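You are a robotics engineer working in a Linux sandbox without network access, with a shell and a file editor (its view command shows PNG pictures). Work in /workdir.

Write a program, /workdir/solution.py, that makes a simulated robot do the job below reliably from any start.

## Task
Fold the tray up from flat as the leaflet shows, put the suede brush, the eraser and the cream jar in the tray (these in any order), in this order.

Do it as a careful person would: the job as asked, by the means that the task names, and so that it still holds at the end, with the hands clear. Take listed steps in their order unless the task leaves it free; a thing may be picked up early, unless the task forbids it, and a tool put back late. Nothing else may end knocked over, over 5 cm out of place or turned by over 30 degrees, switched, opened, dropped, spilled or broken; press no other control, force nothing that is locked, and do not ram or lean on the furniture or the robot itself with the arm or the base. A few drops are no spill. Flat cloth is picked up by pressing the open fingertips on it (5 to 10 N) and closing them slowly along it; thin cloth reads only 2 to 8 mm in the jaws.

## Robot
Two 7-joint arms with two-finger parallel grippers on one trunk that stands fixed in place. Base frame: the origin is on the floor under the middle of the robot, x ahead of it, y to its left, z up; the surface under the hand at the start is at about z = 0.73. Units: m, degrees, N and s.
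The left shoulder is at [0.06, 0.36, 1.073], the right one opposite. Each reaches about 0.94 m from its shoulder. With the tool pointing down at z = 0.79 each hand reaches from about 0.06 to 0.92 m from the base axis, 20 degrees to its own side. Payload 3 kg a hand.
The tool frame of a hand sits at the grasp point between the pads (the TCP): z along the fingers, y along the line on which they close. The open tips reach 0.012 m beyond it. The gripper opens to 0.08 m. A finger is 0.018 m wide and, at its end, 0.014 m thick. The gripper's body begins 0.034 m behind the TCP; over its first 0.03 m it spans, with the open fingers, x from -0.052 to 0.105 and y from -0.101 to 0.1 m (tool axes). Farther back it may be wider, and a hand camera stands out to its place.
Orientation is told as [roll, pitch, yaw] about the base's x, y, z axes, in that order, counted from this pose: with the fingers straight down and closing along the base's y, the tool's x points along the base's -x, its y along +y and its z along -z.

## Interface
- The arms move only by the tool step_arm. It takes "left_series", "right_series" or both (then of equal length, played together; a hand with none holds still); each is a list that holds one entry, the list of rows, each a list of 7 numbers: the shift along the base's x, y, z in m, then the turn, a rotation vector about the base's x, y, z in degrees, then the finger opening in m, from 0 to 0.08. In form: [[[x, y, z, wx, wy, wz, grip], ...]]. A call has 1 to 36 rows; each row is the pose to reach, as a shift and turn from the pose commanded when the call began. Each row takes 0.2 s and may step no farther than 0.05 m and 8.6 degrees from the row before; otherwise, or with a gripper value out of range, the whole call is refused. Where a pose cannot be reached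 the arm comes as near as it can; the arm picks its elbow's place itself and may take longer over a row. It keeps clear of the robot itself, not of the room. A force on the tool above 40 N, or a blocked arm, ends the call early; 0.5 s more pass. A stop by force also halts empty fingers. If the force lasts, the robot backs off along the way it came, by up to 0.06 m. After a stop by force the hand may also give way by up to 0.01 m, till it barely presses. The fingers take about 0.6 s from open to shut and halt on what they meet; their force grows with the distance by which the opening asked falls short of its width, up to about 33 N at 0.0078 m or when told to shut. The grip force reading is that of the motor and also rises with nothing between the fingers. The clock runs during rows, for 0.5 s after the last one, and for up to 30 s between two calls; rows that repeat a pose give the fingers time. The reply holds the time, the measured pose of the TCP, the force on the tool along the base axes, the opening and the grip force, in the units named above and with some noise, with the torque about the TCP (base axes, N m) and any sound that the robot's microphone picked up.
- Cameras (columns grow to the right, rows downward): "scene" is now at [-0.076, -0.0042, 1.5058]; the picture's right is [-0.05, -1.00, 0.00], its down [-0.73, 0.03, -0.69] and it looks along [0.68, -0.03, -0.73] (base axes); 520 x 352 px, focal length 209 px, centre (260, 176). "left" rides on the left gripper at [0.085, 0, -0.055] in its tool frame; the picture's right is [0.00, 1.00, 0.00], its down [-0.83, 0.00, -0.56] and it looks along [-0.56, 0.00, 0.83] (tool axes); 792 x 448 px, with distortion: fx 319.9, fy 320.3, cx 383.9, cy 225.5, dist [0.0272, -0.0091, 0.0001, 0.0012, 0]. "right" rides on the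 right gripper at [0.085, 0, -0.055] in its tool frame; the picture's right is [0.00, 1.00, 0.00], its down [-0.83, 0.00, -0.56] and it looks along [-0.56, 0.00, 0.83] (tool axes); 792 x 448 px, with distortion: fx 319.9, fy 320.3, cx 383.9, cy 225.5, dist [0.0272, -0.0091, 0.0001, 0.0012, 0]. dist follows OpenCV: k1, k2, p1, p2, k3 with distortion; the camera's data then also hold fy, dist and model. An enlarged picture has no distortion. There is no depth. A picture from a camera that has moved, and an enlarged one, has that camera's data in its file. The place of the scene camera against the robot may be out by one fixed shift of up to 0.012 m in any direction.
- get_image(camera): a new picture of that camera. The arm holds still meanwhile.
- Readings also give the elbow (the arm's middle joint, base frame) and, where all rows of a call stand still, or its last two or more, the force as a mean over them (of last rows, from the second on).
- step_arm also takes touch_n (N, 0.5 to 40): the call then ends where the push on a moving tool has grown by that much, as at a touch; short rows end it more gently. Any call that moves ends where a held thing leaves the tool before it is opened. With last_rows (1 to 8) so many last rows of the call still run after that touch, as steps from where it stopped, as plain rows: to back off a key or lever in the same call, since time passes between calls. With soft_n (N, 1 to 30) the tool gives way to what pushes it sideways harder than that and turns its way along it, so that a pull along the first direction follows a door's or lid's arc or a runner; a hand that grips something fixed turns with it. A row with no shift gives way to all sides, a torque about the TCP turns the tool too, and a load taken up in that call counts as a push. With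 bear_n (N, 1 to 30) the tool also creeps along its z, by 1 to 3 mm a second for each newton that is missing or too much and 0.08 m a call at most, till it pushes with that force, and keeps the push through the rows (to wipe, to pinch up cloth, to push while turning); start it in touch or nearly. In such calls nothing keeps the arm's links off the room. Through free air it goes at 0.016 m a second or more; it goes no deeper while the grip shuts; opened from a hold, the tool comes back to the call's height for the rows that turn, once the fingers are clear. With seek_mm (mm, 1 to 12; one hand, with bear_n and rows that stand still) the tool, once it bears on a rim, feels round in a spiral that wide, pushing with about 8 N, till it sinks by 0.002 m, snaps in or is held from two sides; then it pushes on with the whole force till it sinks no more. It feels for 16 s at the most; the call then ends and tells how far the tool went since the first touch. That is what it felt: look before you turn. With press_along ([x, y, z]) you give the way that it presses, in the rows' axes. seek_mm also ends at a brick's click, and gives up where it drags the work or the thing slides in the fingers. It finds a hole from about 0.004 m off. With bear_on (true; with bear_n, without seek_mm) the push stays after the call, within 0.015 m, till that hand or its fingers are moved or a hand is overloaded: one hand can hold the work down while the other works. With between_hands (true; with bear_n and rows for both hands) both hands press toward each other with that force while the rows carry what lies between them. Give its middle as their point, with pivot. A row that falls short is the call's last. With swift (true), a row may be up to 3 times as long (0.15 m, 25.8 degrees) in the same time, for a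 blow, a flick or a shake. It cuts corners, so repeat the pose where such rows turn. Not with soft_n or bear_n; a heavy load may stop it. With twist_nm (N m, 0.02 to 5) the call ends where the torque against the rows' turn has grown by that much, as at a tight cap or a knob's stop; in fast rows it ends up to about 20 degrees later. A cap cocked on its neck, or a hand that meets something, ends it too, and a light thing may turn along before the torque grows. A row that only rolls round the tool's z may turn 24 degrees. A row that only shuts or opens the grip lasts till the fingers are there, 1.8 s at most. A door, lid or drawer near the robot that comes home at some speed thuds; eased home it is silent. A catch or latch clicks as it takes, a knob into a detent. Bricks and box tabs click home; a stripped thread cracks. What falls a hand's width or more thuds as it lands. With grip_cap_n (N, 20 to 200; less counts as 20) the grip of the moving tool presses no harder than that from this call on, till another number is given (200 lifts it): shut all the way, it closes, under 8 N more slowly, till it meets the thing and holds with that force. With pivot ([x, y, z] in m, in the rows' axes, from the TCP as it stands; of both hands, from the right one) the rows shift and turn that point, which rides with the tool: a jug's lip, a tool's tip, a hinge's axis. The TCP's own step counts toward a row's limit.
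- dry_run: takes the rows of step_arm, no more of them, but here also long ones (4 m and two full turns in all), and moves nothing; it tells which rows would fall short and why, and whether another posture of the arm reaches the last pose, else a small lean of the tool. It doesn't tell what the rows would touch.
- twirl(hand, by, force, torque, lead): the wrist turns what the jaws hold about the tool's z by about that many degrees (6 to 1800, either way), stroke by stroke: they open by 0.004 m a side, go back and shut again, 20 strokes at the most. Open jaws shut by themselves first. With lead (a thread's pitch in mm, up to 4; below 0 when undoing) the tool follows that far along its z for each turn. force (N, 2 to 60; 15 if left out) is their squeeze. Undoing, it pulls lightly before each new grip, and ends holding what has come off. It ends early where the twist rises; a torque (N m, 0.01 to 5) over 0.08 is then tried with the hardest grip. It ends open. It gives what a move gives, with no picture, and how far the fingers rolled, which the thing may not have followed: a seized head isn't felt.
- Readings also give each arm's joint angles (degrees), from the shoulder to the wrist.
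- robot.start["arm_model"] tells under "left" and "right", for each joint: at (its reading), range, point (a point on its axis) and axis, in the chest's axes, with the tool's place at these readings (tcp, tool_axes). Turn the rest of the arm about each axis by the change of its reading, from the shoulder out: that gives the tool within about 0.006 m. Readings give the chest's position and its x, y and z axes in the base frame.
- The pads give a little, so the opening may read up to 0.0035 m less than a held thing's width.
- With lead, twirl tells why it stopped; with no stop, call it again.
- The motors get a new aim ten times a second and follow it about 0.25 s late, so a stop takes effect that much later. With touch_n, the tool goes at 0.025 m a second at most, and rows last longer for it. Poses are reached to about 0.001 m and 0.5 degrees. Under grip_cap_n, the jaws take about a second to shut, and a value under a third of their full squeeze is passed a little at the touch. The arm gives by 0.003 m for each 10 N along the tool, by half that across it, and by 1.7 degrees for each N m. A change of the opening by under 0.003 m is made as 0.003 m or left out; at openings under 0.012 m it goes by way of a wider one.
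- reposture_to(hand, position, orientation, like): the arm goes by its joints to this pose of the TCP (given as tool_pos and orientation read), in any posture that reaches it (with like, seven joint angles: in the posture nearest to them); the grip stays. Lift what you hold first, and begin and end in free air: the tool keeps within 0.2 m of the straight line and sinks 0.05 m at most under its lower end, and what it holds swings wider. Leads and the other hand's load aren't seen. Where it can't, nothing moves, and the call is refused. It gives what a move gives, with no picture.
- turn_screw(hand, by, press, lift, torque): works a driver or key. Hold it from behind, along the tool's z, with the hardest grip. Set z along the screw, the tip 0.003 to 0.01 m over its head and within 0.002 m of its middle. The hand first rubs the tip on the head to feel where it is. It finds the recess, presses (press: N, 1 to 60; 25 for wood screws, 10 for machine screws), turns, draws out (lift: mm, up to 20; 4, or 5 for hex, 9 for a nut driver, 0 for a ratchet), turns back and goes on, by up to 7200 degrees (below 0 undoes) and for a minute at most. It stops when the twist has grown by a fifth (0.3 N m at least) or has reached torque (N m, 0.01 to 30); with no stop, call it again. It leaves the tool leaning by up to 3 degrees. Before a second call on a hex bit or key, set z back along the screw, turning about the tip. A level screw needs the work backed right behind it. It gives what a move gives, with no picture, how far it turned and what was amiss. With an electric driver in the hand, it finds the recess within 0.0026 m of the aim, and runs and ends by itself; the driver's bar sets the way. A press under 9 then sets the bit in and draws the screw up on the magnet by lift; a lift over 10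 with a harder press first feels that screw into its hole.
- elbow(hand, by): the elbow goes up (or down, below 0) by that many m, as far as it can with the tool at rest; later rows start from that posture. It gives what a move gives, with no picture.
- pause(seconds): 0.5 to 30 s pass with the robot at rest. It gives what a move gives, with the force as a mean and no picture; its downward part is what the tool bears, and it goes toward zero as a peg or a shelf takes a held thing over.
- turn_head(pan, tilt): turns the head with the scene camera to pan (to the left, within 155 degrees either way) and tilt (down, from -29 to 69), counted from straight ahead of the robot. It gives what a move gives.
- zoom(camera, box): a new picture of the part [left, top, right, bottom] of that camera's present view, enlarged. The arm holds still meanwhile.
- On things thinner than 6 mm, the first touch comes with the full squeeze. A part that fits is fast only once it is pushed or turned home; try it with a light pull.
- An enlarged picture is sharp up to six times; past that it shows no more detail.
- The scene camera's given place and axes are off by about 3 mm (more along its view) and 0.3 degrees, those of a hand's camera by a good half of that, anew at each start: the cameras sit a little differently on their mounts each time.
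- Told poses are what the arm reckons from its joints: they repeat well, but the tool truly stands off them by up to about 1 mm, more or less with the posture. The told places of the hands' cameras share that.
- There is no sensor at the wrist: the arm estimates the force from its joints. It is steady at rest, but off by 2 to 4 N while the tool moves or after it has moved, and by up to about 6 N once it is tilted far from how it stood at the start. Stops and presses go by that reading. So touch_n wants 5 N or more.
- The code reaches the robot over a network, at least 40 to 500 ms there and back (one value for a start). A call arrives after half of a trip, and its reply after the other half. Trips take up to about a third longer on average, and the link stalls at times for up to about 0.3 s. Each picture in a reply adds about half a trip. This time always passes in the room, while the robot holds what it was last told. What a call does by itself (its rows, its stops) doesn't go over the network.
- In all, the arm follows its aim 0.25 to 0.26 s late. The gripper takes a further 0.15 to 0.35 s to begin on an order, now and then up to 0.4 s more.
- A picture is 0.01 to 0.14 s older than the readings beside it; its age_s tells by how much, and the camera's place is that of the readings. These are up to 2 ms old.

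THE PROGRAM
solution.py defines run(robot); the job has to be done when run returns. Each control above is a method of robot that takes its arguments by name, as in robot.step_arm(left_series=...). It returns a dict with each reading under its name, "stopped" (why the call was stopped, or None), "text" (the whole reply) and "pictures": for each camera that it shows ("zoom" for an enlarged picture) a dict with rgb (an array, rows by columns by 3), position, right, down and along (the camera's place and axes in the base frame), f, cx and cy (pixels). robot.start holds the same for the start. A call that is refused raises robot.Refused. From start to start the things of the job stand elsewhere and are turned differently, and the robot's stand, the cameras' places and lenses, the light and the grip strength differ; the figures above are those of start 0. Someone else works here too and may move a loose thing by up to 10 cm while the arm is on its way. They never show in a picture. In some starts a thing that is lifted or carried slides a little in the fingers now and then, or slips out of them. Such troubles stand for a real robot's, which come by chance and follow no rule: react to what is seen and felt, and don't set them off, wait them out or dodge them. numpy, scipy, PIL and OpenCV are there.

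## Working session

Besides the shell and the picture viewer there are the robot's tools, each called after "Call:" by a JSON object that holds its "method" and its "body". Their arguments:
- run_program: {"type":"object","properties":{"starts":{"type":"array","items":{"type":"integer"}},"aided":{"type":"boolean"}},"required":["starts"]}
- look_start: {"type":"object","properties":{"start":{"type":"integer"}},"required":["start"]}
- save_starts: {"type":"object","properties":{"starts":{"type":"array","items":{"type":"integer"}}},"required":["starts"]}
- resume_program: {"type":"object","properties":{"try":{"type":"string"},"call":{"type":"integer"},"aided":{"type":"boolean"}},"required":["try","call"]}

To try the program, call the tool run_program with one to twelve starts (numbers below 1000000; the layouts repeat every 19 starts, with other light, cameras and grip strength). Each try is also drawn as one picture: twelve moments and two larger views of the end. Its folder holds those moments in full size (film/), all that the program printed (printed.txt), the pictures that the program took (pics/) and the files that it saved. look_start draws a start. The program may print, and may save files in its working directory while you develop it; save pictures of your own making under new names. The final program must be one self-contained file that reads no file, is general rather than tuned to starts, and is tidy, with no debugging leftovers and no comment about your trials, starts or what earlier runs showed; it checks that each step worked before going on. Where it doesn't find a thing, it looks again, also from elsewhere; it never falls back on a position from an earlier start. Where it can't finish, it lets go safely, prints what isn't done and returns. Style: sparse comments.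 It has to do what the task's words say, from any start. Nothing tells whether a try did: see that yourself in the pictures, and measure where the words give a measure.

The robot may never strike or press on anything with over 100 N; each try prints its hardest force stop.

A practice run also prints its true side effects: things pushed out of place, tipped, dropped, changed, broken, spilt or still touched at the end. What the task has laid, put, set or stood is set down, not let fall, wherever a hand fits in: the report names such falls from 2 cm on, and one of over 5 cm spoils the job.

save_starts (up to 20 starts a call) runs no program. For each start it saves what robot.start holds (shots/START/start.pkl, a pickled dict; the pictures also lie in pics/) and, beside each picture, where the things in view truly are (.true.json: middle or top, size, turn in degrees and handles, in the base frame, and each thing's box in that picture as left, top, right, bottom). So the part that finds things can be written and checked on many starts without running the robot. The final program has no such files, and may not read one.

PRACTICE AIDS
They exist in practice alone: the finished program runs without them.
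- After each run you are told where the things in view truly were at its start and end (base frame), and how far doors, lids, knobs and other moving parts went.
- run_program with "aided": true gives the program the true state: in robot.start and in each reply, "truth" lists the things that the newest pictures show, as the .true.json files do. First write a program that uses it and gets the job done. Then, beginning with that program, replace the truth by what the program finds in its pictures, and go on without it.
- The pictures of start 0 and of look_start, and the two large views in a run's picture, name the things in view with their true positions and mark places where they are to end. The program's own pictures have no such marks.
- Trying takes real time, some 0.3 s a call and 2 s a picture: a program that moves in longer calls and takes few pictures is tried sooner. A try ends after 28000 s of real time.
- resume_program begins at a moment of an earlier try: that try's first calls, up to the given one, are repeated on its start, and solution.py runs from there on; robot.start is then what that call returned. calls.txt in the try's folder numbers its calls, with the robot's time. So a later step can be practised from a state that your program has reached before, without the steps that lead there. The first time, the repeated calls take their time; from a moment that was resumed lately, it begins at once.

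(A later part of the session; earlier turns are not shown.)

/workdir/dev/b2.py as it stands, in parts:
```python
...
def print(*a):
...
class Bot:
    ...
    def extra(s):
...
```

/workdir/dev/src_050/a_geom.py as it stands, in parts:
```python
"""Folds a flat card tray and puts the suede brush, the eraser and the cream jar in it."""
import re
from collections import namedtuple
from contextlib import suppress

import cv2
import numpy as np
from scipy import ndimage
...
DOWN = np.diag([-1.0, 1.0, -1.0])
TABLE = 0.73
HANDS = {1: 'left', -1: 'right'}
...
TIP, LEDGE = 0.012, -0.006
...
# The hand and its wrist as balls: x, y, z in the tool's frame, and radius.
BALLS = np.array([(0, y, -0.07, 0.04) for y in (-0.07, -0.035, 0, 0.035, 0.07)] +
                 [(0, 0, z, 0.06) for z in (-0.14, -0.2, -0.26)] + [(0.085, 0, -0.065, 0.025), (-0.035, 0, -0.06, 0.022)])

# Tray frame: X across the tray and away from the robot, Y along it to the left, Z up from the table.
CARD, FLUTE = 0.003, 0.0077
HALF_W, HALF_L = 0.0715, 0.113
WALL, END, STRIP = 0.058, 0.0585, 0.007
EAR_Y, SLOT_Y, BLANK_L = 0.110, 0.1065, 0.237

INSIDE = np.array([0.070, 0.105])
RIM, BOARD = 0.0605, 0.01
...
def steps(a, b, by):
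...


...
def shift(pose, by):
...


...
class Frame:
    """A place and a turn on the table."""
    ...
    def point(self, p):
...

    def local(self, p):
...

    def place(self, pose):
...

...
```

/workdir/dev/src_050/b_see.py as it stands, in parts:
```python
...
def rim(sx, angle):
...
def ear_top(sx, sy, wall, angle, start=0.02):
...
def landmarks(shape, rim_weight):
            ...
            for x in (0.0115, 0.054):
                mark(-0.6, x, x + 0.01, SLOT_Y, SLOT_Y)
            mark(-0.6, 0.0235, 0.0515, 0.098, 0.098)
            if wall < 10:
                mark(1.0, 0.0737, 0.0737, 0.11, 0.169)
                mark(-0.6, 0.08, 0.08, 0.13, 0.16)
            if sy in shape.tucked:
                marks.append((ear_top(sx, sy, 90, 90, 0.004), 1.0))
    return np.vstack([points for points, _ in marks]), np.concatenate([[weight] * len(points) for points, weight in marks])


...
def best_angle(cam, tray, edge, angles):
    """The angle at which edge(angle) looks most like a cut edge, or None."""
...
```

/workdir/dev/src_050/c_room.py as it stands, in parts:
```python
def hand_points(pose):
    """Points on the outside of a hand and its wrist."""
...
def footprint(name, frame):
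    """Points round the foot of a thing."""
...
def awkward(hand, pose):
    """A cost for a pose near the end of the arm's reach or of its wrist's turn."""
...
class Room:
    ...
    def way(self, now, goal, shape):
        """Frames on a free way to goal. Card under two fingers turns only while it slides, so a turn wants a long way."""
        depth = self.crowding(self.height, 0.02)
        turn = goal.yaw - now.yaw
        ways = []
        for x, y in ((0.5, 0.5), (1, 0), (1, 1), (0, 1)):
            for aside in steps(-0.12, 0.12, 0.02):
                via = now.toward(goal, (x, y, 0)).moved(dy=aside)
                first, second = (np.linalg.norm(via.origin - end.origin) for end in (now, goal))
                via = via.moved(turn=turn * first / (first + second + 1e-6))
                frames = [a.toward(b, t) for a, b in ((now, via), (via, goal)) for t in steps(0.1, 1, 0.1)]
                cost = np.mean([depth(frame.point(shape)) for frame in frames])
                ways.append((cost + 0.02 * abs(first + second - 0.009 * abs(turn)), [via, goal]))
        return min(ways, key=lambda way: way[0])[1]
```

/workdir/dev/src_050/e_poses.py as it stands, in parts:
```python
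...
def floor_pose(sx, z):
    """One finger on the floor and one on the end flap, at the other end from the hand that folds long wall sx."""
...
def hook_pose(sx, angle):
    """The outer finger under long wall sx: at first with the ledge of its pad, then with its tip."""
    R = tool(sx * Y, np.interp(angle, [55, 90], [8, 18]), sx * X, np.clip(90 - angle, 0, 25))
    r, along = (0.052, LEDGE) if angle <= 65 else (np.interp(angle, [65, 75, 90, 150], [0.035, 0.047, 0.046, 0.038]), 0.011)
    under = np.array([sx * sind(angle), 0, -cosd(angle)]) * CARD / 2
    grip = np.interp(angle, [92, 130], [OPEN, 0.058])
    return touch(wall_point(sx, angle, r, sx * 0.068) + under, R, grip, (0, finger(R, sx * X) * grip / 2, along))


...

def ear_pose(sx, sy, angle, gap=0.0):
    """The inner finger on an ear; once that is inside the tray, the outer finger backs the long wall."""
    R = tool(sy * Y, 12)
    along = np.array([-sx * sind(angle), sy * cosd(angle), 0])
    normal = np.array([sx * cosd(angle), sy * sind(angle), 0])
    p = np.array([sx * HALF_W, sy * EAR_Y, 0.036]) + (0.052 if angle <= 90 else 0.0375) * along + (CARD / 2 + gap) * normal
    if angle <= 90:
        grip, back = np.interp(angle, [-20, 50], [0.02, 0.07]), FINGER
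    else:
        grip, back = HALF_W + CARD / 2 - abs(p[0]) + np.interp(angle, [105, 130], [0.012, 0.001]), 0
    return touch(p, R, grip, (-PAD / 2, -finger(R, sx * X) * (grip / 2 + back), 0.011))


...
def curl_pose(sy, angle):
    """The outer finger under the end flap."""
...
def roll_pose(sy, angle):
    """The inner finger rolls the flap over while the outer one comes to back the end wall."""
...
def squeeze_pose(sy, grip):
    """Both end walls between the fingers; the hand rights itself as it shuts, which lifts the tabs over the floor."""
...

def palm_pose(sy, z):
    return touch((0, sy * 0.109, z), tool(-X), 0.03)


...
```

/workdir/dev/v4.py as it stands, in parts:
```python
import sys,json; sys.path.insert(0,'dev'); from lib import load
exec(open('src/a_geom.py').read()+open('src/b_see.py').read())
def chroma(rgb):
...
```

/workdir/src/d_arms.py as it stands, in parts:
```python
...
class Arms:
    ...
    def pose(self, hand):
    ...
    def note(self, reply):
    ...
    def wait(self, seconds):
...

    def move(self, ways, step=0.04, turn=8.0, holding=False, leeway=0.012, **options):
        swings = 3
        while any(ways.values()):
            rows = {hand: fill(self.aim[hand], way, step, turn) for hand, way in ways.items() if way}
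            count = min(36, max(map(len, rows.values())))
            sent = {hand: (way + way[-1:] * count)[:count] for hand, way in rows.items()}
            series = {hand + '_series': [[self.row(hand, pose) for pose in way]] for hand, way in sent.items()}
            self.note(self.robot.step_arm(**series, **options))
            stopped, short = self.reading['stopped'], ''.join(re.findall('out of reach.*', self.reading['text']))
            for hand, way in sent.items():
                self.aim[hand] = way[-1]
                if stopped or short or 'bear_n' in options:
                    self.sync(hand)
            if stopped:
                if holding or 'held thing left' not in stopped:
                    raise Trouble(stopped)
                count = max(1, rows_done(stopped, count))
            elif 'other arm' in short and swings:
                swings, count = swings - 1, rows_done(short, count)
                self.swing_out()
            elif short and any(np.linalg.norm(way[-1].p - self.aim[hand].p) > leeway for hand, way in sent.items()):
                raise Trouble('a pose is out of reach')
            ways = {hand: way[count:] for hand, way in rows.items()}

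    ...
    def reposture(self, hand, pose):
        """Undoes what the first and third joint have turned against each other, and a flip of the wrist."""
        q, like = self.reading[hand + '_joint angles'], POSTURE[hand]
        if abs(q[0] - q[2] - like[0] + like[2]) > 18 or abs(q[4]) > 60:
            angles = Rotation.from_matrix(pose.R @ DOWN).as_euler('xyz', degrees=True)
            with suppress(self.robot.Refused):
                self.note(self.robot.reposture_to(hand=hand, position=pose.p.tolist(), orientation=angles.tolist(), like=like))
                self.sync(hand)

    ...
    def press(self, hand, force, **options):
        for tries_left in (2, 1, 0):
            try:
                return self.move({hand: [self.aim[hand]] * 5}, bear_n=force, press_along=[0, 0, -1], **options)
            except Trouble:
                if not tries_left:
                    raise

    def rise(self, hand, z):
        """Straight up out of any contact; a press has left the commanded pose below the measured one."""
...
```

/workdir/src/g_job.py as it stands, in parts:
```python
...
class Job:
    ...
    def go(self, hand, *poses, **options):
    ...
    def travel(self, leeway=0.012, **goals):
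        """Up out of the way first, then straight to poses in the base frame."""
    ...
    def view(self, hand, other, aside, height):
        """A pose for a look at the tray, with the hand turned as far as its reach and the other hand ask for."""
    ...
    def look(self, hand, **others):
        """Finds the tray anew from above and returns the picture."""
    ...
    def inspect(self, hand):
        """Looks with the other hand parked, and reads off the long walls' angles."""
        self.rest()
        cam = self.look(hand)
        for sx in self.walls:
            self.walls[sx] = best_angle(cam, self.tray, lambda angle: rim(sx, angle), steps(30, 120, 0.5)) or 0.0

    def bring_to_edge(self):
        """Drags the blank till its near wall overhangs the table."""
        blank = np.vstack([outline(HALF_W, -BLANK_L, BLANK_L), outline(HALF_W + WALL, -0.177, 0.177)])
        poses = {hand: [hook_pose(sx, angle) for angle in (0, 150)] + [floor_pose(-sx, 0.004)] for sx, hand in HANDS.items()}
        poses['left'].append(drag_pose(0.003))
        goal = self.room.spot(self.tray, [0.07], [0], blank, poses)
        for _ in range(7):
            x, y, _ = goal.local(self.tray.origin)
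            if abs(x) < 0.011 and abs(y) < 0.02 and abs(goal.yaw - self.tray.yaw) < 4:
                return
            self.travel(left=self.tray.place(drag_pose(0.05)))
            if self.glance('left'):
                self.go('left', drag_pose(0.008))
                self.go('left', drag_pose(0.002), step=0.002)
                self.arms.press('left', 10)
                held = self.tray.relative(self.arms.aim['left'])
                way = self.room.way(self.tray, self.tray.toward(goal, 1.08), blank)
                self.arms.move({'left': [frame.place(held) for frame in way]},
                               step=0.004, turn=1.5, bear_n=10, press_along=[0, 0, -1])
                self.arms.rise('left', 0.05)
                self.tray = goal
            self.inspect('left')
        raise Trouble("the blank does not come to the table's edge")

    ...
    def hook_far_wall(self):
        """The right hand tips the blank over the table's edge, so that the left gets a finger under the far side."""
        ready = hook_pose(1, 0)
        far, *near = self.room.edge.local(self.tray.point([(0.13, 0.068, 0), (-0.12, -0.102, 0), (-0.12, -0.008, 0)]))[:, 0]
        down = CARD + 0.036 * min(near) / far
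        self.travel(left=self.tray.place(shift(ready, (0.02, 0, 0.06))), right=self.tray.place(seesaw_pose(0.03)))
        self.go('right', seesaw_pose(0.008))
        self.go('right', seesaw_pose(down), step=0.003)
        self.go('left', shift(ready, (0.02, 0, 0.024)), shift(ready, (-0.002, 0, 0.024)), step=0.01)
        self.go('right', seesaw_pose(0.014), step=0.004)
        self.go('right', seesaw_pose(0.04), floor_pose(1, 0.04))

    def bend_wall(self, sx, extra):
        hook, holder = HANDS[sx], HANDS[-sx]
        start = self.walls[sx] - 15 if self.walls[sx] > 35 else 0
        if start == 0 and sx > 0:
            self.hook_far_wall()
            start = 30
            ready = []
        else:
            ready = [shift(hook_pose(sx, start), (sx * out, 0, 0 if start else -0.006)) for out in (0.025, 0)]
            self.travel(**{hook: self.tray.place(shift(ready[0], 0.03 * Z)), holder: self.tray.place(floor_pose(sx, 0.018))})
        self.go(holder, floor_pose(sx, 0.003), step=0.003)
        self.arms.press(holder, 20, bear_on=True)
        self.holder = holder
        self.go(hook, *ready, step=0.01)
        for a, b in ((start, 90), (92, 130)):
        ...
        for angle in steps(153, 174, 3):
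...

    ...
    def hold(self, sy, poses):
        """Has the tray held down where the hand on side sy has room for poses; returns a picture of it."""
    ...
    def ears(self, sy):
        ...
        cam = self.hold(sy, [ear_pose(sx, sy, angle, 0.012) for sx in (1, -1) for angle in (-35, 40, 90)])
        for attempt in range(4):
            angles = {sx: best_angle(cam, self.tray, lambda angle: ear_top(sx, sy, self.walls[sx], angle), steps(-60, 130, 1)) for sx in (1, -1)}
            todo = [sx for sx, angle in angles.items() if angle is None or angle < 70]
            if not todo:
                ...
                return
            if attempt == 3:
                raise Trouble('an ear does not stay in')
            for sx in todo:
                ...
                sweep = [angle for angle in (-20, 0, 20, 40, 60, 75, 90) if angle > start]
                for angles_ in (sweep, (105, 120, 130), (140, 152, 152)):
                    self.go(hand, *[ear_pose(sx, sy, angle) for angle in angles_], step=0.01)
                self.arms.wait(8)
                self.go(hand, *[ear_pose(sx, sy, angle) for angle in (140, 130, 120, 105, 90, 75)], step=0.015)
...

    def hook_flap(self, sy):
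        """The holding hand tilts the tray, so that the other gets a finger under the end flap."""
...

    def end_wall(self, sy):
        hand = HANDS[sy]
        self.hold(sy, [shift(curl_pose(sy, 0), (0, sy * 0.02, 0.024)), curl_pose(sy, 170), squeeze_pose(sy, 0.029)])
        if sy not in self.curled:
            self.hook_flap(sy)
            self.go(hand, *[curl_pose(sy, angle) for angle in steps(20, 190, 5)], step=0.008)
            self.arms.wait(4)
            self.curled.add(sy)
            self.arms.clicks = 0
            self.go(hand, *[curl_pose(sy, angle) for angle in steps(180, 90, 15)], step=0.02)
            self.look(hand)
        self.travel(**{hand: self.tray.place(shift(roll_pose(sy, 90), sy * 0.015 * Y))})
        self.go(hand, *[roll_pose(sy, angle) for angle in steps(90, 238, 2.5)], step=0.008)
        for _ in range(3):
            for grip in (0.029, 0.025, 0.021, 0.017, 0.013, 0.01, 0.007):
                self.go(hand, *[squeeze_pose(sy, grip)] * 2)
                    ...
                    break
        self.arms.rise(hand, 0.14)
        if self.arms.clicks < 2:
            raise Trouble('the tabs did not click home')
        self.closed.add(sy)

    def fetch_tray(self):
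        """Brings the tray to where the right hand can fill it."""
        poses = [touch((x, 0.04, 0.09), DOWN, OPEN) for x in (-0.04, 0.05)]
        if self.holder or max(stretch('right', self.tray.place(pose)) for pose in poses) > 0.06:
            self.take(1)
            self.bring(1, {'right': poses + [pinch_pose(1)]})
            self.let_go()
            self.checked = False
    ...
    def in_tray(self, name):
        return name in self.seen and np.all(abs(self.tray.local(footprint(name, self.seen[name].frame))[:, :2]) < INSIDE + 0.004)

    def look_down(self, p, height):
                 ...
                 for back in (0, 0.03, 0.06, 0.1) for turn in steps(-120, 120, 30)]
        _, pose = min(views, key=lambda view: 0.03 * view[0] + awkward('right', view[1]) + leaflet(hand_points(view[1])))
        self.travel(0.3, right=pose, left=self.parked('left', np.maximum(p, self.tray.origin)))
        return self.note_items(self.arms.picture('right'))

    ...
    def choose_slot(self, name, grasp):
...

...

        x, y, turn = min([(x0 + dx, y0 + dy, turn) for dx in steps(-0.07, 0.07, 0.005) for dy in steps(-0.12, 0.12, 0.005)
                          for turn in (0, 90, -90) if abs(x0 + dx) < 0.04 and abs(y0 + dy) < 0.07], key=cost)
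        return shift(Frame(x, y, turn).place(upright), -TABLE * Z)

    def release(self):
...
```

```bash
cd /workdir && python3 - <<'EOF'
def sub(p,*pairs):
    p='src/'+p; s=open(p).read()
    for a,b in pairs:
        assert s.count(a)==1,(p,a,s.count(a))
        s=s.replace(a,b)
    open(p,'w').write(s.strip('\n')+'\n')
sub('a_geom.py',
("""BALLS = np.array([(0, y, -0.07, 0.04) for y in (-0.07, -0.035, 0, 0.035, 0.07)] +
                 [(0, 0, z, 0.06) for z in (-0.14, -0.2, -0.26)] + [(0.085, 0, -0.065, 0.025), (-0.035, 0, -0.06, 0.022)])
""","""BALLS = np.array([(0, y, -0.07, 0.04) for y in (-0.07, -0.035, 0, 0.035, 0.07)]
                 + [(0, 0, z, 0.06) for z in (-0.14, -0.2, -0.26)]
                 + [(0.085, 0, -0.065, 0.025), (-0.035, 0, -0.06, 0.022)])
"""),
("""EAR_Y, SLOT_Y, BLANK_L = 0.110, 0.1065, 0.237

INSIDE""","""EAR_Y, SLOT_Y, BLANK_L = 0.110, 0.1065, 0.237
INSIDE"""),
('''"""Folds a flat card tray and puts the suede brush, the eraser and the cream jar in it."""''',
'''"""Folds a flat card tray and puts the suede brush, the eraser and the cream jar in it.

The tray's sides are named by signs: sx is 1 for the far long wall and -1 for the near one, sy is 1 for the left end
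and -1 for the right one.
"""'''))
sub('b_see.py',
("""    return np.vstack([points for points, _ in marks]), np.concatenate([[weight] * len(points) for points, weight in marks])
""","""    weights = np.concatenate([[weight] * len(points) for points, weight in marks])
    return np.vstack([points for points, _ in marks]), weights
"""))
sub('c_room.py',
("""Frames on a free way to goal. Card under two fingers turns only while it slides, so a turn wants a long way.""",
"""Frames on a free way to goal. Card under two fingers turns only as it slides, so a turn wants a long way."""))
sub('d_arms.py',
("""            angles = Rotation.from_matrix(pose.R @ DOWN).as_euler('xyz', degrees=True)
            with suppress(self.robot.Refused):
                self.note(self.robot.reposture_to(hand=hand, position=pose.p.tolist(), orientation=angles.tolist(), like=like))
""","""            angles = Rotation.from_matrix(pose.R @ DOWN).as_euler('xyz', degrees=True).tolist()
            with suppress(self.robot.Refused):
                self.note(self.robot.reposture_to(hand=hand, position=pose.p.tolist(), orientation=angles, like=like))
"""),
("""    def move(self, ways, step=0.04, turn=8.0, holding=False, leeway=0.012, **options):
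""","""    def move(self, ways, step=0.04, turn=8.0, holding=False, leeway=0.012, **options):
        \"\"\"Takes each hand through its poses. Card that springs off a finger reads as a lost load, unless holding.\"\"\"
"""))
sub('e_poses.py',
("""    r, along = (0.052, LEDGE) if angle <= 65 else (np.interp(angle, [65, 75, 90, 150], [0.035, 0.047, 0.046, 0.038]), 0.011)
""","""    r, along = 0.052, LEDGE
    if angle > 65:
        r, along = np.interp(angle, [65, 75, 90, 150], [0.035, 0.047, 0.046, 0.038]), 0.011
"""),
("""    p = np.array([sx * HALF_W, sy * EAR_Y, 0.036]) + (0.052 if angle <= 90 else 0.0375) * along + (CARD / 2 + gap) * normal
""","""    hinge = np.array([sx * HALF_W, sy * EAR_Y, 0.036])
    p = hinge + (0.052 if angle <= 90 else 0.0375) * along + (CARD / 2 + clear) * normal
"""),
("def ear_pose(sx, sy, angle, gap=0.0):","def ear_pose(sx, sy, angle, clear=0.0):"),
("def palm_pose(sy, z):\n","def palm_pose(sy, z):\n    \"\"\"The gripper's body on top of the end wall.\"\"\"\n"))
sub('g_job.py',
("""            self.walls[sx] = best_angle(cam, self.tray, lambda angle: rim(sx, angle), steps(30, 120, 0.5)) or 0.0""",
"""            self.walls[sx] = best_angle(cam, self.tray, partial(rim, sx), steps(30, 120, 0.5)) or 0.0"""),
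("""        poses = {hand: [hook_pose(sx, angle) for angle in (0, 150)] + [floor_pose(-sx, 0.004)] for sx, hand in HANDS.items()}
""","""        poses = {hand: [hook_pose(sx, 0), hook_pose(sx, 150), floor_pose(-sx, 0.004)] for sx, hand in HANDS.items()}
"""),
("""        far, *near = self.room.edge.local(self.tray.point([(0.13, 0.068, 0), (-0.12, -0.102, 0), (-0.12, -0.008, 0)]))[:, 0]
""","""        points = self.tray.point([(0.13, 0.068, 0), (-0.12, -0.102, 0), (-0.12, -0.008, 0)])
        far, *near = self.room.edge.local(points)[:, 0]
"""),
("""            self.hook_far_wall()
            start = 30
            ready = []
""","""            self.hook_far_wall()
            start, ready = 30, []
"""),
("""            self.travel(**{hook: self.tray.place(shift(ready[0], 0.03 * Z)), holder: self.tray.place(floor_pose(sx, 0.018))})
""","""            self.travel(**{hook: self.tray.place(shift(ready[0], 0.03 * Z)),
                           holder: self.tray.place(floor_pose(sx, 0.018))})
"""),
("""        for attempt in range(4):
            angles = {sx: best_angle(cam, self.tray, lambda angle: ear_top(sx, sy, self.walls[sx], angle), steps(-60, 130, 1)) for sx in (1, -1)}
""","""        for tries_left in (3, 2, 1, 0):
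            angles = {sx: best_angle(cam, self.tray, partial(ear_top, sx, sy, wall), steps(-60, 130, 1))
                      for sx, wall in self.walls.items()}
"""),
("            if attempt == 3:\n","            if not tries_left:\n"),
("""                for angles_ in (sweep, (105, 120, 130), (140, 152, 152)):
                    self.go(hand, *[ear_pose(sx, sy, angle) for angle in angles_], step=0.01)
""","""                for part in (sweep, (105, 120, 130), (140, 152, 152)):
                    self.go(hand, *[ear_pose(sx, sy, angle) for angle in part], step=0.01)
"""),
("""        return name in self.seen and np.all(abs(self.tray.local(footprint(name, self.seen[name].frame))[:, :2]) < INSIDE + 0.004)
""","""        if name not in self.seen:
            return False
        return np.all(abs(self.tray.local(footprint(name, self.seen[name].frame))[:, :2]) < INSIDE + 0.004)
"""),
("""        _, pose = min(views, key=lambda view: 0.03 * view[0] + awkward('right', view[1]) + leaflet(hand_points(view[1])))
""","""        _, pose = min(views, key=lambda v: 0.03 * v[0] + awkward('right', v[1]) + leaflet(hand_points(v[1])))
"""),
("""        x, y, turn = min([(x0 + dx, y0 + dy, turn) for dx in steps(-0.07, 0.07, 0.005) for dy in steps(-0.12, 0.12, 0.005)
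                          for turn in (0, 90, -90) if abs(x0 + dx) < 0.04 and abs(y0 + dy) < 0.07], key=cost)
        return shift(Frame(x, y, turn).place(upright), -TABLE * Z)
""","""        slots = product(x0 + steps(-0.07, 0.07, 0.005), y0 + steps(-0.12, 0.12, 0.005), (0, 90, -90))
        best = min((slot for slot in slots if abs(slot[0]) < 0.04 and abs(slot[1]) < 0.07), key=cost)
        return shift(Frame(*best).place(upright), -TABLE * Z)
"""),
("""    def end_wall(self, sy):
        hand = HANDS[sy]
        self.hold(sy, [shift(curl_pose(sy, 0), (0, sy * 0.02, 0.024)), curl_pose(sy, 170), squeeze_pose(sy, 0.029)])
        if sy not in self.curled:
            self.hook_flap(sy)
            self.go(hand, *[curl_pose(sy, angle) for angle in steps(20, 190, 5)], step=0.008)
            self.arms.wait(4)
            self.curled.add(sy)
            self.arms.clicks = 0
            self.go(hand, *[curl_pose(sy, angle) for angle in steps(180, 90, 15)], step=0.02)
            self.look(hand)
        self.travel(**{hand: self.tray.place(shift(roll_pose(sy, 90), sy * 0.015 * Y))})
        self.go(hand, *[roll_pose(sy, angle) for angle in steps(90, 238, 2.5)], step=0.008)
        for _ in range(3):
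""","""    def curl_flap(self, sy):
        hand = HANDS[sy]
        self.hook_flap(sy)
        self.go(hand, *[curl_pose(sy, angle) for angle in steps(20, 190, 5)], step=0.008)
        self.arms.wait(4)
        self.curled.add(sy)
        self.arms.clicks = 0
        self.go(hand, *[curl_pose(sy, angle) for angle in steps(180, 90, 15)], step=0.02)
        self.look(hand)

    def lock_tabs(self, sy):
        \"\"\"Squeezes the inner wall to the outer one and strokes it down till the tabs click, then seats it.\"\"\"
        hand = HANDS[sy]
        for _ in range(3):
"""),
("""        self.arms.rise(hand, 0.14)
        if self.arms.clicks < 2:
""","""        self.arms.rise(hand, 0.14)

    def end_wall(self, sy):
        hand = HANDS[sy]
        self.hold(sy, [shift(curl_pose(sy, 0), (0, sy * 0.02, 0.024)), curl_pose(sy, 170), squeeze_pose(sy, 0.029)])
        if sy not in self.curled:
            self.curl_flap(sy)
        self.travel(**{hand: self.tray.place(shift(roll_pose(sy, 90), sy * 0.015 * Y))})
        self.go(hand, *[roll_pose(sy, angle) for angle in steps(90, 238, 2.5)], step=0.008)
        self.lock_tabs(sy)
        if self.arms.clicks < 2:
"""),
("""    def bend_wall(self, sx, extra):
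""","""    def bend_wall(self, sx, extra):
        \"\"\"Bends a long wall far past upright, and by extra farther down, while the other hand holds the floor.\"\"\"
"""))
sub('a_geom.py',("from contextlib import suppress\n","from contextlib import suppress\nfrom functools import partial\nfrom itertools import product\n"))
sub('h_run.py')
EOF
cat > dev/mk.sh <<'EOF'
#!/bin/sh
# usage: mk.sh ['python settings'] [extra.py]  (dev build) | mk.sh final
cd /workdir
python3 -c "
import glob
open('solution.py','w').write('\n\n\n'.join(open(f).read().strip('\n') for f in sorted(glob.glob('src/*.py')))+'\n')"
if [ "$1" != final ]; then cat dev/hook.py $2 >> solution.py; printf '%s\n' "$1" >> solution.py; fi
python3 -c "import ast;ast.parse(open('solution.py').read())" && python3 -c "import solution"
EOF
sh dev/mk.sh final; awk 'length>120{print FILENAME":"FNR": "length}' solution.py; wc solution.py; python3 - <<'EOF'
import ast,re,collections
s=open('/workdir/solution.py').read(); t=ast.parse(s)
names=[n.name for n in ast.walk(t) if isinstance(n,(ast.FunctionDef,ast.ClassDef))]+[x.id for n in t.body if isinstance(n,ast.Assign) for y in n.targets for x in ast.walk(y) if isinstance(x,ast.Name)]+[a.name for n in t.body if isinstance(n,(ast.Import,ast.ImportFrom)) for a in n.names]
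print([n for n in names if len(re.findall(r'\b%s\b'%n,s))<2])
EOF
```

```text
 1291  7638 61519 solution.py
['numpy']
```

```bash
cd /workdir && cp -r src dev/src_053
```

```text
(no output)
```

Call:
{"method": "run_program", "body": {"starts": [1019,1021,1022,1023,1024,1025,1009,1012,1008,1007,1010,1011]}}

```text
start 1019: the program ran to its end; ended at 482 s after 258 calls; force stops 0; side effects: none; picture: runs/053_start1019/film.png
truly, at the start (base frame, m): tray middle [0.606, 0.148, 0.731], turned 77.0 degrees; suede brush middle [0.728, -0.128, 0.755], turned -171.0 degrees; tray inside top [0.602, 0.149, 0.733], turned 77.0 degrees; eraser middle [0.734, -0.208, 0.75], turned 178.0 degrees; cream jar middle [0.741, -0.295, 0.76], turned -175.0 degrees; tray right back ear middle [0.542, 0.309, 0.731], turned to 0.0 degrees (shut 90.0, open 0.0); tray back wall middle [0.508, 0.172, 0.731], turned to 0.0 degrees (shut 90.0, open 0.0); tray right outer wall middle [0.639, 0.287, 0.731], turned to 0.0 degrees (shut 90.0, open 0.0); tray right wall top middle [0.647, 0.318, 0.731], turned to 0.0 degrees (shut 90.0, open 0.0); tray right inner wall middle [0.654, 0.349, 0.731], turned to 0.0 degrees (shut 90.0, open 0.0); tray right front ear middle [0.735, 0.263, 0.731], turned to 0.0 degrees (shut 90.0, open 0.0); tray front wall middle [0.704, 0.125, 0.731], turned to 0.0 degrees (shut 90.0, open 0.0); tray left back ear middle [0.476, 0.033, 0.731], turned to 0.0 degrees (shut 90.0, open 0.0); tray left outer wall middle [0.573, 0.01, 0.731], turned to 0.0 degrees (shut 90.0, open 0.0); tray left inner wall middle [0.558, -0.053, 0.731], turned to 0.0 degrees (shut 90.0, open 0.0); tray left wall top middle [0.565, -0.022, 0.731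], turned to 0.0 degrees (shut 90.0, open 0.0)
truly, at the end (base frame, m): tray middle [0.606, 0.148, 0.731], turned 77.0 degrees; suede brush middle [0.728, -0.128, 0.755], turned -171.0 degrees; tray inside top [0.602, 0.149, 0.733], turned 77.0 degrees; eraser middle [0.734, -0.208, 0.75], turned 178.0 degrees; cream jar middle [0.741, -0.295, 0.76], turned -175.0 degrees; tray right back ear middle [0.542, 0.309, 0.731], turned to 0.0 degrees (shut 90.0, open 0.0); tray right wall top middle [0.647, 0.318, 0.731], turned to 0.0 degrees (shut 90.0, open 0.0); tray right inner wall middle [0.654, 0.349, 0.731], turned to 0.0 degrees (shut 90.0, open 0.0); tray right outer wall middle [0.639, 0.287, 0.731], turned to 0.0 degrees (shut 90.0, open 0.0); tray back wall middle [0.508, 0.172, 0.731], turned to 0.0 degrees (shut 90.0, open 0.0); tray left inner wall middle [0.558, -0.053, 0.731], turned to 0.0 degrees (shut 90.0, open 0.0); tray left wall top middle [0.565, -0.022, 0.731], turned to 0.0 degrees (shut 90.0, open 0.0); small black work board middle [0.734, -0.203, 0.735], turned -175.0 degrees; tray right front ear middle [0.735, 0.263, 0.731], turned to 0.0 degrees (shut 90.0, open 0.0); tray left outer wall middle [0.573, 0.01, 0.731], turned to 0.0 degrees (shut 90.0, open 0.0); tray left back ear middle [0.476, 0.033, 0.731], turned to 0.0 degrees (shut 90.0, open 0.0)
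truly, parts that move: tray right back ear turns from 90 (shut) to 0 (open) degrees: 0 at the start, 0 to 0 on the way, 0 at the end; tray back wall turns from 90 (shut) to 0 (open) degrees: 0 at the start, 0 to 0 on the way, 0 at the end; tray right outer wall turns from 90 (shut) to 0 (open) degrees: 0 at the start, 0 to 0 on the way, 0 at the end; tray right wall top turns from 90 (shut) to 0 (open) degrees: 0 at the start, 0 to 0 on the way, 0 at the end; tray right inner wall turns from 90 (shut) to 0 (open) degrees: 0 at the start, 0 to 0 on the way, 0 at the end; tray right front ear turns from 90 (shut) to 0 (open) degrees: 0 at the start, 0 to 0 on the way, 0 at the end; tray front wall turns from 90 (shut) to 0 (open) degrees: 0 at the start, 0 to 0 on the way, 0 at the end; tray left back ear turns from 90 (shut) to 0 (open) degrees: 0 at the start, 0 to 0 on the way, 0 at the end
Not done: laying it ready, the far long wall, the near long wall, the left ears, the right ears, the right end wall, the left end wall, setting it ready, and filling the tray (the blank does not come to the table's edge).

start 1021: the program ran to its end; ended at 674 s after 305 calls; force stops 0; side effects: none; picture: runs/053_start1021/film.png
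truly, at the start (base frame, m): tray middle [0.653, 0.08, 0.731], turned -108.0 degrees; suede brush middle [0.643, -0.435, 0.755], turned -7.0 degrees; tray inside top [0.656, 0.079, 0.733], turned -108.0 degrees; eraser middle [0.658, -0.357, 0.75], turned -18.0 degrees; cream jar middle [0.675, -0.271, 0.76], turned -11.0 degrees; small black work board middle [0.657, -0.362, 0.735], turned -11.0 degrees; tray front wall middle [0.557, 0.112, 0.731], turned to 0.0 degrees (shut 90.0, open 0.0); tray right inner wall middle [0.587, -0.116, 0.731], turned to 0.0 degrees (shut 90.0, open 0.0); tray left front ear middle [0.603, 0.246, 0.731], turned to 0.0 degrees (shut 90.0, open 0.0); tray right front ear middle [0.513, -0.024, 0.731], turned to 0.0 degrees (shut 90.0, open 0.0); tray right wall top middle [0.597, -0.086, 0.731], turned to 0.0 degrees (shut 90.0, open 0.0); tray left outer wall middle [0.698, 0.215, 0.731], turned to 0.0 degrees (shut 90.0, open 0.0); tray right outer wall middle [0.607, -0.055, 0.731], turned to 0.0 degrees (shut 90.0, open 0.0); tray left wall top middle [0.708, 0.246, 0.731], turned to 0.0 degrees (shut 90.0, open 0.0); tray back wall middle [0.748, 0.048, 0.731], turned to 0.0 degrees (shut 90.0, open 0.0); tray right back ear middle [0.702, -0.086, 0.731], turned to 0.0 degrees (shut 90.0, open 0.0)
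truly, at the end (base frame, m): tray middle [0.631, 0.0, 0.731], turned -110.0 degrees; suede brush middle [0.625, 0.036, 0.748], turned 71.0 degrees; tray inside top [0.634, -0.001, 0.733], turned -110.0 degrees; eraser middle [0.633, -0.058, 0.743], turned -19.0 degrees; cream jar middle [0.673, 0.028, 0.753], turned -46.0 degrees; tray right wall top middle [0.593, -0.103, 0.79], turned to 88.8 degrees (shut 90.0, open 0.0); tray back wall middle [0.698, -0.024, 0.761], turned to 90.2 degrees (shut 90.0, open 0.0); tray right inner wall middle [0.595, -0.1, 0.761], turned to 90.5 degrees (shut 90.0, open 0.0); tray right outer wall middle [0.592, -0.106, 0.761], turned to 89.5 degrees (shut 90.0, open 0.0); tray front wall middle [0.563, 0.024, 0.761], turned to 90.1 degrees (shut 90.0, open 0.0); tray right front ear middle [0.557, -0.09, 0.759], turned to 89.6 degrees (shut 90.0, open 0.0); tray left wall top middle [0.668, 0.104, 0.79], turned to 90.0 degrees (shut 90.0, open 0.0); tray left inner wall middle [0.666, 0.101, 0.761], turned to 89.3 degrees (shut 90.0, open 0.0); tray left outer wall middle [0.669, 0.107, 0.761], turned to 89.5 degrees (shut 90.0, open 0.0); tray left front ear middle [0.631, 0.117, 0.759], turned to 89.6 degrees (shut 90.0, open 0.0); tray leaflet middle [0.995, -0.005, 0.863], turned -95.0 degrees
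truly, parts that move: tray front wall turns from 90 (shut) to 0 (open) degrees: 0 at the start, -0.7 to 157.8 on the way, 90.1 at the end; tray right inner wall turns from 90 (shut) to 0 (open) degrees: 0 at the start, 0 to 109.6 on the way, 90.5 at the end; tray left front ear turns from 90 (shut) to 0 (open) degrees: 0 at the start, -68.5 to 150.6 on the way, 89.6 at the end; tray right front ear turns from 90 (shut) to 0 (open) degrees: 0 at the start, -68.5 to 152.4 on the way, 89.6 at the end; tray right wall top turns from 90 (shut) to 0 (open) degrees: 0 at the start, 0 to 99.8 on the way, 88.8 at the end; tray left outer wall turns from 90 (shut) to 0 (open) degrees: 0 at the start, 0 to 90.4 on the way, 89.5 at the end; tray right outer wall turns from 90 (shut) to 0 (open) degrees: 0 at the start, -1.4 to 90.5 on the way, 89.5 at the end; tray left wall top turns from 90 (shut) to 0 (open) degrees: 0 at the start, 0 to 99.1 on the way, 90 at the end

start 1022: the program ran to its end; ended at 625 s after 285 calls; force stops 0; side effects: none; picture: runs/053_start1022/film.png
truly, at the start (base frame, m): tray middle [0.606, 0.078, 0.731], turned -79.0 degrees; suede brush middle [0.721, -0.301, 0.755], turned 110.0 degrees; tray inside top [0.61, 0.079, 0.733], turned -79.0 degrees; eraser middle [0.644, -0.323, 0.75], turned 99.0 degrees; cream jar middle [0.561, -0.348, 0.76], turned 106.0 degrees; tray back wall middle [0.705, 0.097, 0.731], turned to 0.0 degrees (shut 90.0, open 0.0); tray left back ear middle [0.676, 0.236, 0.731], turned to 0.0 degrees (shut 90.0, open 0.0); tray left outer wall middle [0.579, 0.218, 0.731], turned to 0.0 degrees (shut 90.0, open 0.0); tray left wall top middle [0.573, 0.25, 0.731], turned to 0.0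 degrees (shut 90.0, open 0.0); tray left inner wall middle [0.567, 0.281, 0.731], turned to 0.0 degrees (shut 90.0, open 0.0); tray front wall middle [0.507, 0.059, 0.731], turned to 0.0 degrees (shut 90.0, open 0.0); tray left front ear middle [0.481, 0.199, 0.731], turned to 0.0 degrees (shut 90.0, open 0.0); tray leaflet middle [0.958, 0.136, 0.863], turned -89.0 degrees; tray right back ear middle [0.73, -0.043, 0.731], turned to 0.0 degrees (shut 90.0, open 0.0); tray right outer wall middle [0.632, -0.062, 0.731], turned to 0.0 degrees (shut 90.0, open 0.0); tray right wall top middle [0.638, -0.094, 0.731], turned to 0.0 degrees (shut 90.0, open 0.0)
truly, at the end (base frame, m): tray middle [0.583, 0.06, 0.731], turned -91.0 degrees; suede brush middle [0.567, 0.091, 0.748], turned -90.0 degrees; tray inside top [0.587, 0.06, 0.733], turned -91.0 degrees; eraser middle [0.607, 0.006, 0.743], turned 179.0 degrees; cream jar middle [0.615, 0.1, 0.753], turned 106.0 degrees; tray right wall top middle [0.582, -0.05, 0.79], turned to 89.1 degrees (shut 90.0, open 0.0); tray back wall middle [0.655, 0.06, 0.761], turned to 89.4 degrees (shut 90.0, open 0.0); tray right inner wall middle [0.582, -0.046, 0.761], turned to 90.2 degrees (shut 90.0, open 0.0); tray right outer wall middle [0.582, -0.053, 0.761], turned to 89.5 degrees (shut 90.0, open 0.0); tray front wall middle [0.511, 0.061, 0.761], turned to 89.8 degrees (shut 90.0, open 0.0); tray right front ear middle [0.543, -0.049, 0.759], turned to 89.6 degrees (shut 90.0, open 0.0); tray left wall top middle [0.584, 0.17, 0.79], turned to 89.5 degrees (shut 90.0, open 0.0); tray left inner wall middle [0.584, 0.167, 0.761], turned to 89.8 degrees (shut 90.0, open 0.0); tray left outer wall middle [0.584, 0.174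, 0.761], turned to 89.5 degrees (shut 90.0, open 0.0); tray left front ear middle [0.545, 0.171, 0.759], turned to 89.6 degrees (shut 90.0, open 0.0); tray leaflet middle [0.958, 0.136, 0.863], turned -89.0 degrees
truly, parts that move: tray back wall turns from 90 (shut) to 0 (open) degrees: 0 at the start, 0 to 158.7 on the way, 89.4 at the end; tray left back ear turns from 90 (shut) to 0 (open) degrees: 0 at the start, -71.4 to 149.7 on the way, 89.6 at the end; tray left outer wall turns from 90 (shut) to 0 (open) degrees: 0 at the start, 0 to 90.4 on the way, 89.5 at the end; tray left wall top turns from 90 (shut) to 0 (open) degrees: 0 at the start, 0 to 99.5 on the way, 89.5 at the end; tray left inner wall turns from 90 (shut) to 0 (open) degrees: 0 at the start, 0 to 108 on the way, 89.8 at the end; tray front wall turns from 90 (shut) to 0 (open) degrees: 0 at the start, -0.7 to 157.7 on the way, 89.8 at the end; tray left front ear turns from 90 (shut) to 0 (open) degrees: 0 at the start, -68.1 to 153 on the way, 89.6 at the end; tray right back ear turns from 90 (shut) to 0 (open) degrees: 0 at the start, -71.4 to 149.7 on the way, 89.6 at the end

start 1023: the program ran to its end; ended at 684 s after 301 calls; force stops 0; side effects: none; picture: runs/053_start1023/film.png
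truly, at the start (base frame, m): tray middle [0.478, 0.228, 0.731], turned -68.0 degrees; suede brush middle [0.558, -0.16, 0.755], turned -110.0 degrees; tray inside top [0.482, 0.229, 0.733], turned -68.0 degrees; eraser middle [0.631, -0.193, 0.75], turned -121.0 degrees; cream jar middle [0.711, -0.228, 0.76], turned -114.0 degrees; tray back wall middle [0.572, 0.265, 0.731], turned to 0.0 degrees (shut 90.0, open 0.0); small black work board middle [0.626, -0.191, 0.735], turned -114.0 degrees; tray left outer wall middle [0.426, 0.36, 0.731], turned to 0.0 degrees (shut 90.0, open 0.0); tray front wall middle [0.385, 0.19, 0.731], turned to 0.0 degrees (shut 90.0, open 0.0); tray left back ear middle [0.518, 0.397, 0.731], turned to 0.0 degrees (shut 90.0, open 0.0); tray left wall top middle [0.414, 0.39, 0.731], turned to 0.0 degrees (shut 90.0, open 0.0); tray left front ear middle [0.334, 0.323, 0.731], turned to 0.0 degrees (shut 90.0, open 0.0); tray right outer wall middle [0.531, 0.095, 0.731], turned to 0.0 degrees (shut 90.0, open 0.0); tray left inner wall middle [0.402, 0.42, 0.731], turned to 0.0 degrees (shut 90.0, open 0.0); tray right back ear middle [0.623, 0.133, 0.731], turned to 0.0 degrees (shut 90.0, open 0.0); tray right wall top middle [0.543, 0.065, 0.731], turned to 0.0 degrees (shut 90.0, open 0.0)
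truly, at the end (base frame, m): tray middle [0.471, 0.181, 0.731], turned -100.0 degrees; suede brush middle [0.46, 0.212, 0.748], turned -99.0 degrees; tray inside top [0.475, 0.18, 0.733], turned -100.0 degrees; eraser middle [0.485, 0.122, 0.743], turned 170.0 degrees; cream jar middle [0.508, 0.214, 0.753], turned -138.0 degrees; tray right wall top middle [0.452, 0.072, 0.79], turned to 88.9 degrees (shut 90.0, open 0.0); tray back wall middle [0.542, 0.168, 0.761], turned to 89.4 degrees (shut 90.0, open 0.0); tray right inner wall middle [0.452, 0.076, 0.761], turned to 90.4 degrees (shut 90.0, open 0.0); tray right outer wall middle [0.451, 0.069, 0.761], turned to 89.5 degrees (shut 90.0, open 0.0); tray right back ear middle [0.491, 0.065, 0.76], turned to 89.6 degrees (shut 90.0, open 0.0); tray front wall middle [0.401, 0.193, 0.761], turned to 89.8 degrees (shut 90.0, open 0.0); tray right front ear middle [0.413, 0.079, 0.759], turned to 89.6 degrees (shut 90.0, open 0.0); tray left wall top middle [0.491, 0.289, 0.789], turned to 90.8 degrees (shut 90.0, open 0.0); tray left inner wall middle [0.49, 0.285, 0.761], turned to 88.5 degrees (shut 90.0, open 0.0); tray left back ear middle [0.53, 0.282, 0.76], turned to 89.6 degrees (shut 90.0, open 0.0); tray left outer wall middle [0.491, 0.292, 0.761], turned to 89.5 degrees (shut 90.0, open 0.0)
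truly, parts that move: tray back wall turns from 90 (shut) to 0 (open) degrees: 0 at the start, 0 to 154.6 on the way, 89.4 at the end; tray left outer wall turns from 90 (shut) to 0 (open) degrees: 0 at the start, -0.4 to 90.4 on the way, 89.5 at the end; tray front wall turns from 90 (shut) to 0 (open) degrees: 0 at the start, -0.7 to 157.8 on the way, 89.8 at the end; tray left back ear turns from 90 (shut) to 0 (open) degrees: 0 at the start, -58 to 154.6 on the way, 89.6 at the end; tray left wall top turns from 90 (shut) to 0 (open) degrees: 0 at the start, 0 to 99.7 on the way, 90.8 at the end; tray left front ear turns from 90 (shut) to 0 (open) degrees: 0 at the start, -68.5 to 152.3 on the way, 89.6 at the end; tray right outer wall turns from 90 (shut) to 0 (open) degrees: 0 at the start, -2.1 to 90.5 on the way, 89.5 at the end; tray left inner wall turns from 90 (shut) to 0 (open) degrees: 0 at the start, 0 to 110.2 on the way, 88.5 at the end

start 1024: the program ran to its end; ended at 635 s after 298 calls; force stops 0; side effects: none; picture: runs/053_start1024/film.png
truly, at the start (base frame, m): tray middle [0.691, 0.164, 0.731], turned -90.0 degrees; suede brush middle [0.709, -0.263, 0.755], turned -113.0 degrees; tray inside top [0.695, 0.164, 0.733], turned -90.0 degrees; eraser middle [0.781, -0.299, 0.75], turned -124.0 degrees; cream jar middle [0.859, -0.337, 0.76], turned -117.0 degrees; tray front wall middle [0.591, 0.164, 0.731], turned to 0.0 degrees (shut 90.0, open 0.0); tray left front ear middle [0.592, 0.306, 0.731], turned to 0.0 degrees (shut 90.0, open 0.0); tray right front ear middle [0.592, 0.022, 0.731], turned to 0.0 degrees (shut 90.0, open 0.0); small black work board middle [0.776, -0.296, 0.735], turned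 -117.0 degrees; tray right inner wall middle [0.691, -0.043, 0.731], turned to 0.0 degrees (shut 90.0, open 0.0); tray left outer wall middle [0.692, 0.306, 0.731], turned to 0.0 degrees (shut 90.0, open 0.0); tray left wall top middle [0.692, 0.339, 0.731], turned to 0.0 degrees (shut 90.0, open 0.0); tray right outer wall middle [0.691, 0.021, 0.731], turned to 0.0 degrees (shut 90.0, open 0.0); tray right wall top middle [0.691, -0.011, 0.731], turned to 0.0 degrees (shut 90.0, open 0.0); tray left inner wall middle [0.692, 0.37, 0.731], turned to 0.0 degrees (shut 90.0, open 0.0); tray back wall middle [0.792, 0.164, 0.731], turned to 0.0 degrees (shut 90.0, open 0.0)
truly, at the end (base frame, m): tray middle [0.634, -0.001, 0.731], turned -100.0 degrees; suede brush middle [0.623, 0.031, 0.748], turned -100.0 degrees; tray inside top [0.638, -0.001, 0.733], turned -100.0 degrees; eraser middle [0.648, -0.058, 0.743], turned 170.0 degrees; cream jar middle [0.67, 0.034, 0.753], turned -126.0 degrees; tray right wall top middle [0.615, -0.109, 0.79], turned to 88.7 degrees (shut 90.0, open 0.0); tray back wall middle [0.705, -0.013, 0.761], turned to 89.4 degrees (shut 90.0, open 0.0); tray right inner wall middle [0.616, -0.106, 0.761], turned to 90.6 degrees (shut 90.0, open 0.0); tray right outer wall middle [0.615, -0.113, 0.761], turned to 89.5 degrees (shut 90.0, open 0.0); tray front wall middle [0.563, 0.011, 0.761], turned to 90.1 degrees (shut 90.0, open 0.0); tray right front ear middle [0.576, -0.103, 0.759], turned to 89.6 degrees (shut 90.0, open 0.0); tray left wall top middle [0.652, 0.108, 0.79], turned to 90.3 degrees (shut 90.0, open 0.0); tray left inner wall middle [0.652, 0.104, 0.761], turned to 89.0 degrees (shut 90.0, open 0.0); tray left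 outer wall middle [0.653, 0.111, 0.761], turned to 89.5 degrees (shut 90.0, open 0.0); tray left front ear middle [0.614, 0.114, 0.759], turned to 89.6 degrees (shut 90.0, open 0.0); small black work board middle [0.776, -0.296, 0.735], turned -117.0 degrees
truly, parts that move: tray front wall turns from 90 (shut) to 0 (open) degrees: 0 at the start, -0.8 to 158.2 on the way, 90.1 at the end; tray left front ear turns from 90 (shut) to 0 (open) degrees: 0 at the start, -69.7 to 151.6 on the way, 89.6 at the end; tray right front ear turns from 90 (shut) to 0 (open) degrees: 0 at the start, -69.7 to 151.9 on the way, 89.6 at the end; tray right inner wall turns from 90 (shut) to 0 (open) degrees: 0 at the start, 0 to 110 on the way, 90.6 at the end; tray left outer wall turns from 90 (shut) to 0 (open) degrees: 0 at the start, 0 to 90.4 on the way, 89.5 at the end; tray left wall top turns from 90 (shut) to 0 (open) degrees: 0 at the start, 0 to 98.6 on the way, 90.3 at the end; tray right outer wall turns from 90 (shut) to 0 (open) degrees: 0 at the start, -1.2 to 90.5 on the way, 89.5 at the end; tray right wall top turns from 90 (shut) to 0 (open) degrees: 0 at the start, 0 to 99.3 on the way, 88.7 at the end

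start 1025: the program ran to its end; ended at 643 s after 296 calls; force stops 0; side effects: none; picture: runs/053_start1025/film.png
truly, at the start (base frame, m): tray middle [0.627, 0.311, 0.731], turned -109.0 degrees; suede brush middle [0.667, -0.118, 0.755], turned -108.0 degrees; tray inside top [0.631, 0.309, 0.733], turned -109.0 degrees; eraser middle [0.741, -0.148, 0.75], turned -119.0 degrees; cream jar middle [0.821, -0.181, 0.76], turned -112.0 degrees; tray right front ear middle [0.487, 0.209, 0.731], turned to 0.0 degrees (shut 90.0, open 0.0); tray front wall middle [0.532, 0.343, 0.731], turned to 0.0 degrees (shut 90.0, open 0.0); tray right outer wall middle [0.581, 0.176, 0.731], turned to 0.0 degrees (shut 90.0, open 0.0); tray right wall top middle [0.57, 0.145, 0.731], turned to 0.0 degrees (shut 90.0, open 0.0); tray right inner wall middle [0.56, 0.115, 0.731], turned to 0.0 degrees (shut 90.0, open 0.0); tray left front ear middle [0.58, 0.477, 0.731], turned to 0.0 degrees (shut 90.0, open 0.0); tray right back ear middle [0.674, 0.144, 0.731], turned to 0.0 degrees (shut 90.0, open 0.0); tray back wall middle [0.722, 0.278, 0.731], turned to 0.0 degrees (shut 90.0, open 0.0); tray left outer wall middle [0.674, 0.445, 0.731], turned to 0.0 degrees (shut 90.0, open 0.0); tray left wall top middle [0.684, 0.476, 0.731], turned to 0.0 degrees (shut 90.0, open 0.0); tray left inner wall middle [0.695, 0.506, 0.731], turned to 0.0 degrees (shut 90.0, open 0.0)
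truly, at the end (base frame, m): tray middle [0.534, 0.12, 0.731], turned -100.0 degrees; suede brush middle [0.524, 0.151, 0.748], turned -100.0 degrees; tray inside top [0.538, 0.119, 0.733], turned -100.0 degrees; eraser middle [0.548, 0.062, 0.743], turned 170.0 degrees; cream jar middle [0.571, 0.153, 0.753], turned -136.0 degrees; tray right wall top middle [0.515, 0.011, 0.79], turned to 88.8 degrees (shut 90.0, open 0.0); tray back wall middle [0.605, 0.107, 0.761], turned to 89.4 degrees (shut 90.0, open 0.0); tray right inner wall middle [0.515, 0.015, 0.761], turned to 90.5 degrees (shut 90.0, open 0.0); tray right outer wall middle [0.514, 0.008, 0.761], turned to 89.5 degrees (shut 90.0, open 0.0); tray front wall middle [0.464, 0.133, 0.761], turned to 90.4 degrees (shut 90.0, open 0.0); tray right front ear middle [0.476, 0.018, 0.759], turned to 89.6 degrees (shut 90.0, open 0.0); tray left wall top middle [0.554, 0.228, 0.789], turned to 90.6 degrees (shut 90.0, open 0.0); tray left inner wall middle [0.553, 0.225, 0.761], turned to 88.7 degrees (shut 90.0, open 0.0); tray left outer wall middle [0.554, 0.232, 0.761], turned to 89.5 degrees (shut 90.0, open 0.0); tray left front ear middle [0.515, 0.235, 0.759], turned to 89.6 degrees (shut 90.0, open 0.0); small black work board middle [0.736, -0.146, 0.735], turned -112.0 degrees
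truly, parts that move: tray right front ear turns from 90 (shut) to 0 (open) degrees: 0 at the start, -69.6 to 149.9 on the way, 89.6 at the end; tray front wall turns from 90 (shut) to 0 (open) degrees: 0 at the start, -0.7 to 158.2 on the way, 90.4 at the end; tray right outer wall turns from 90 (shut) to 0 (open) degrees: 0 at the start, -3.1 to 90.5 on the way, 89.5 at the end; tray right wall top turns from 90 (shut) to 0 (open) degrees: 0 at the start, 0 to 98.5 on the way, 88.8 at the end; tray right inner wall turns from 90 (shut) to 0 (open) degrees: 0 at the start, 0 to 105.6 on the way, 90.5 at the end; tray left front ear turns from 90 (shut) to 0 (open) degrees: 0 at the start, -69.6 to 155 on the way, 89.6 at the end; tray right back ear turns from 90 (shut) to 0 (open) degrees: 0 at the start, -57.6 to 149.9 on the way, 89.6 at the end; tray back wall turns from 90 (shut) to 0 (open) degrees: 0 at the start, 0 to 154.6 on the way, 89.4 at the end

start 1009: the program ran to its end; ended at 605 s after 292 calls; force stops 0; side effects: none; picture: runs/053_start1009/film.png
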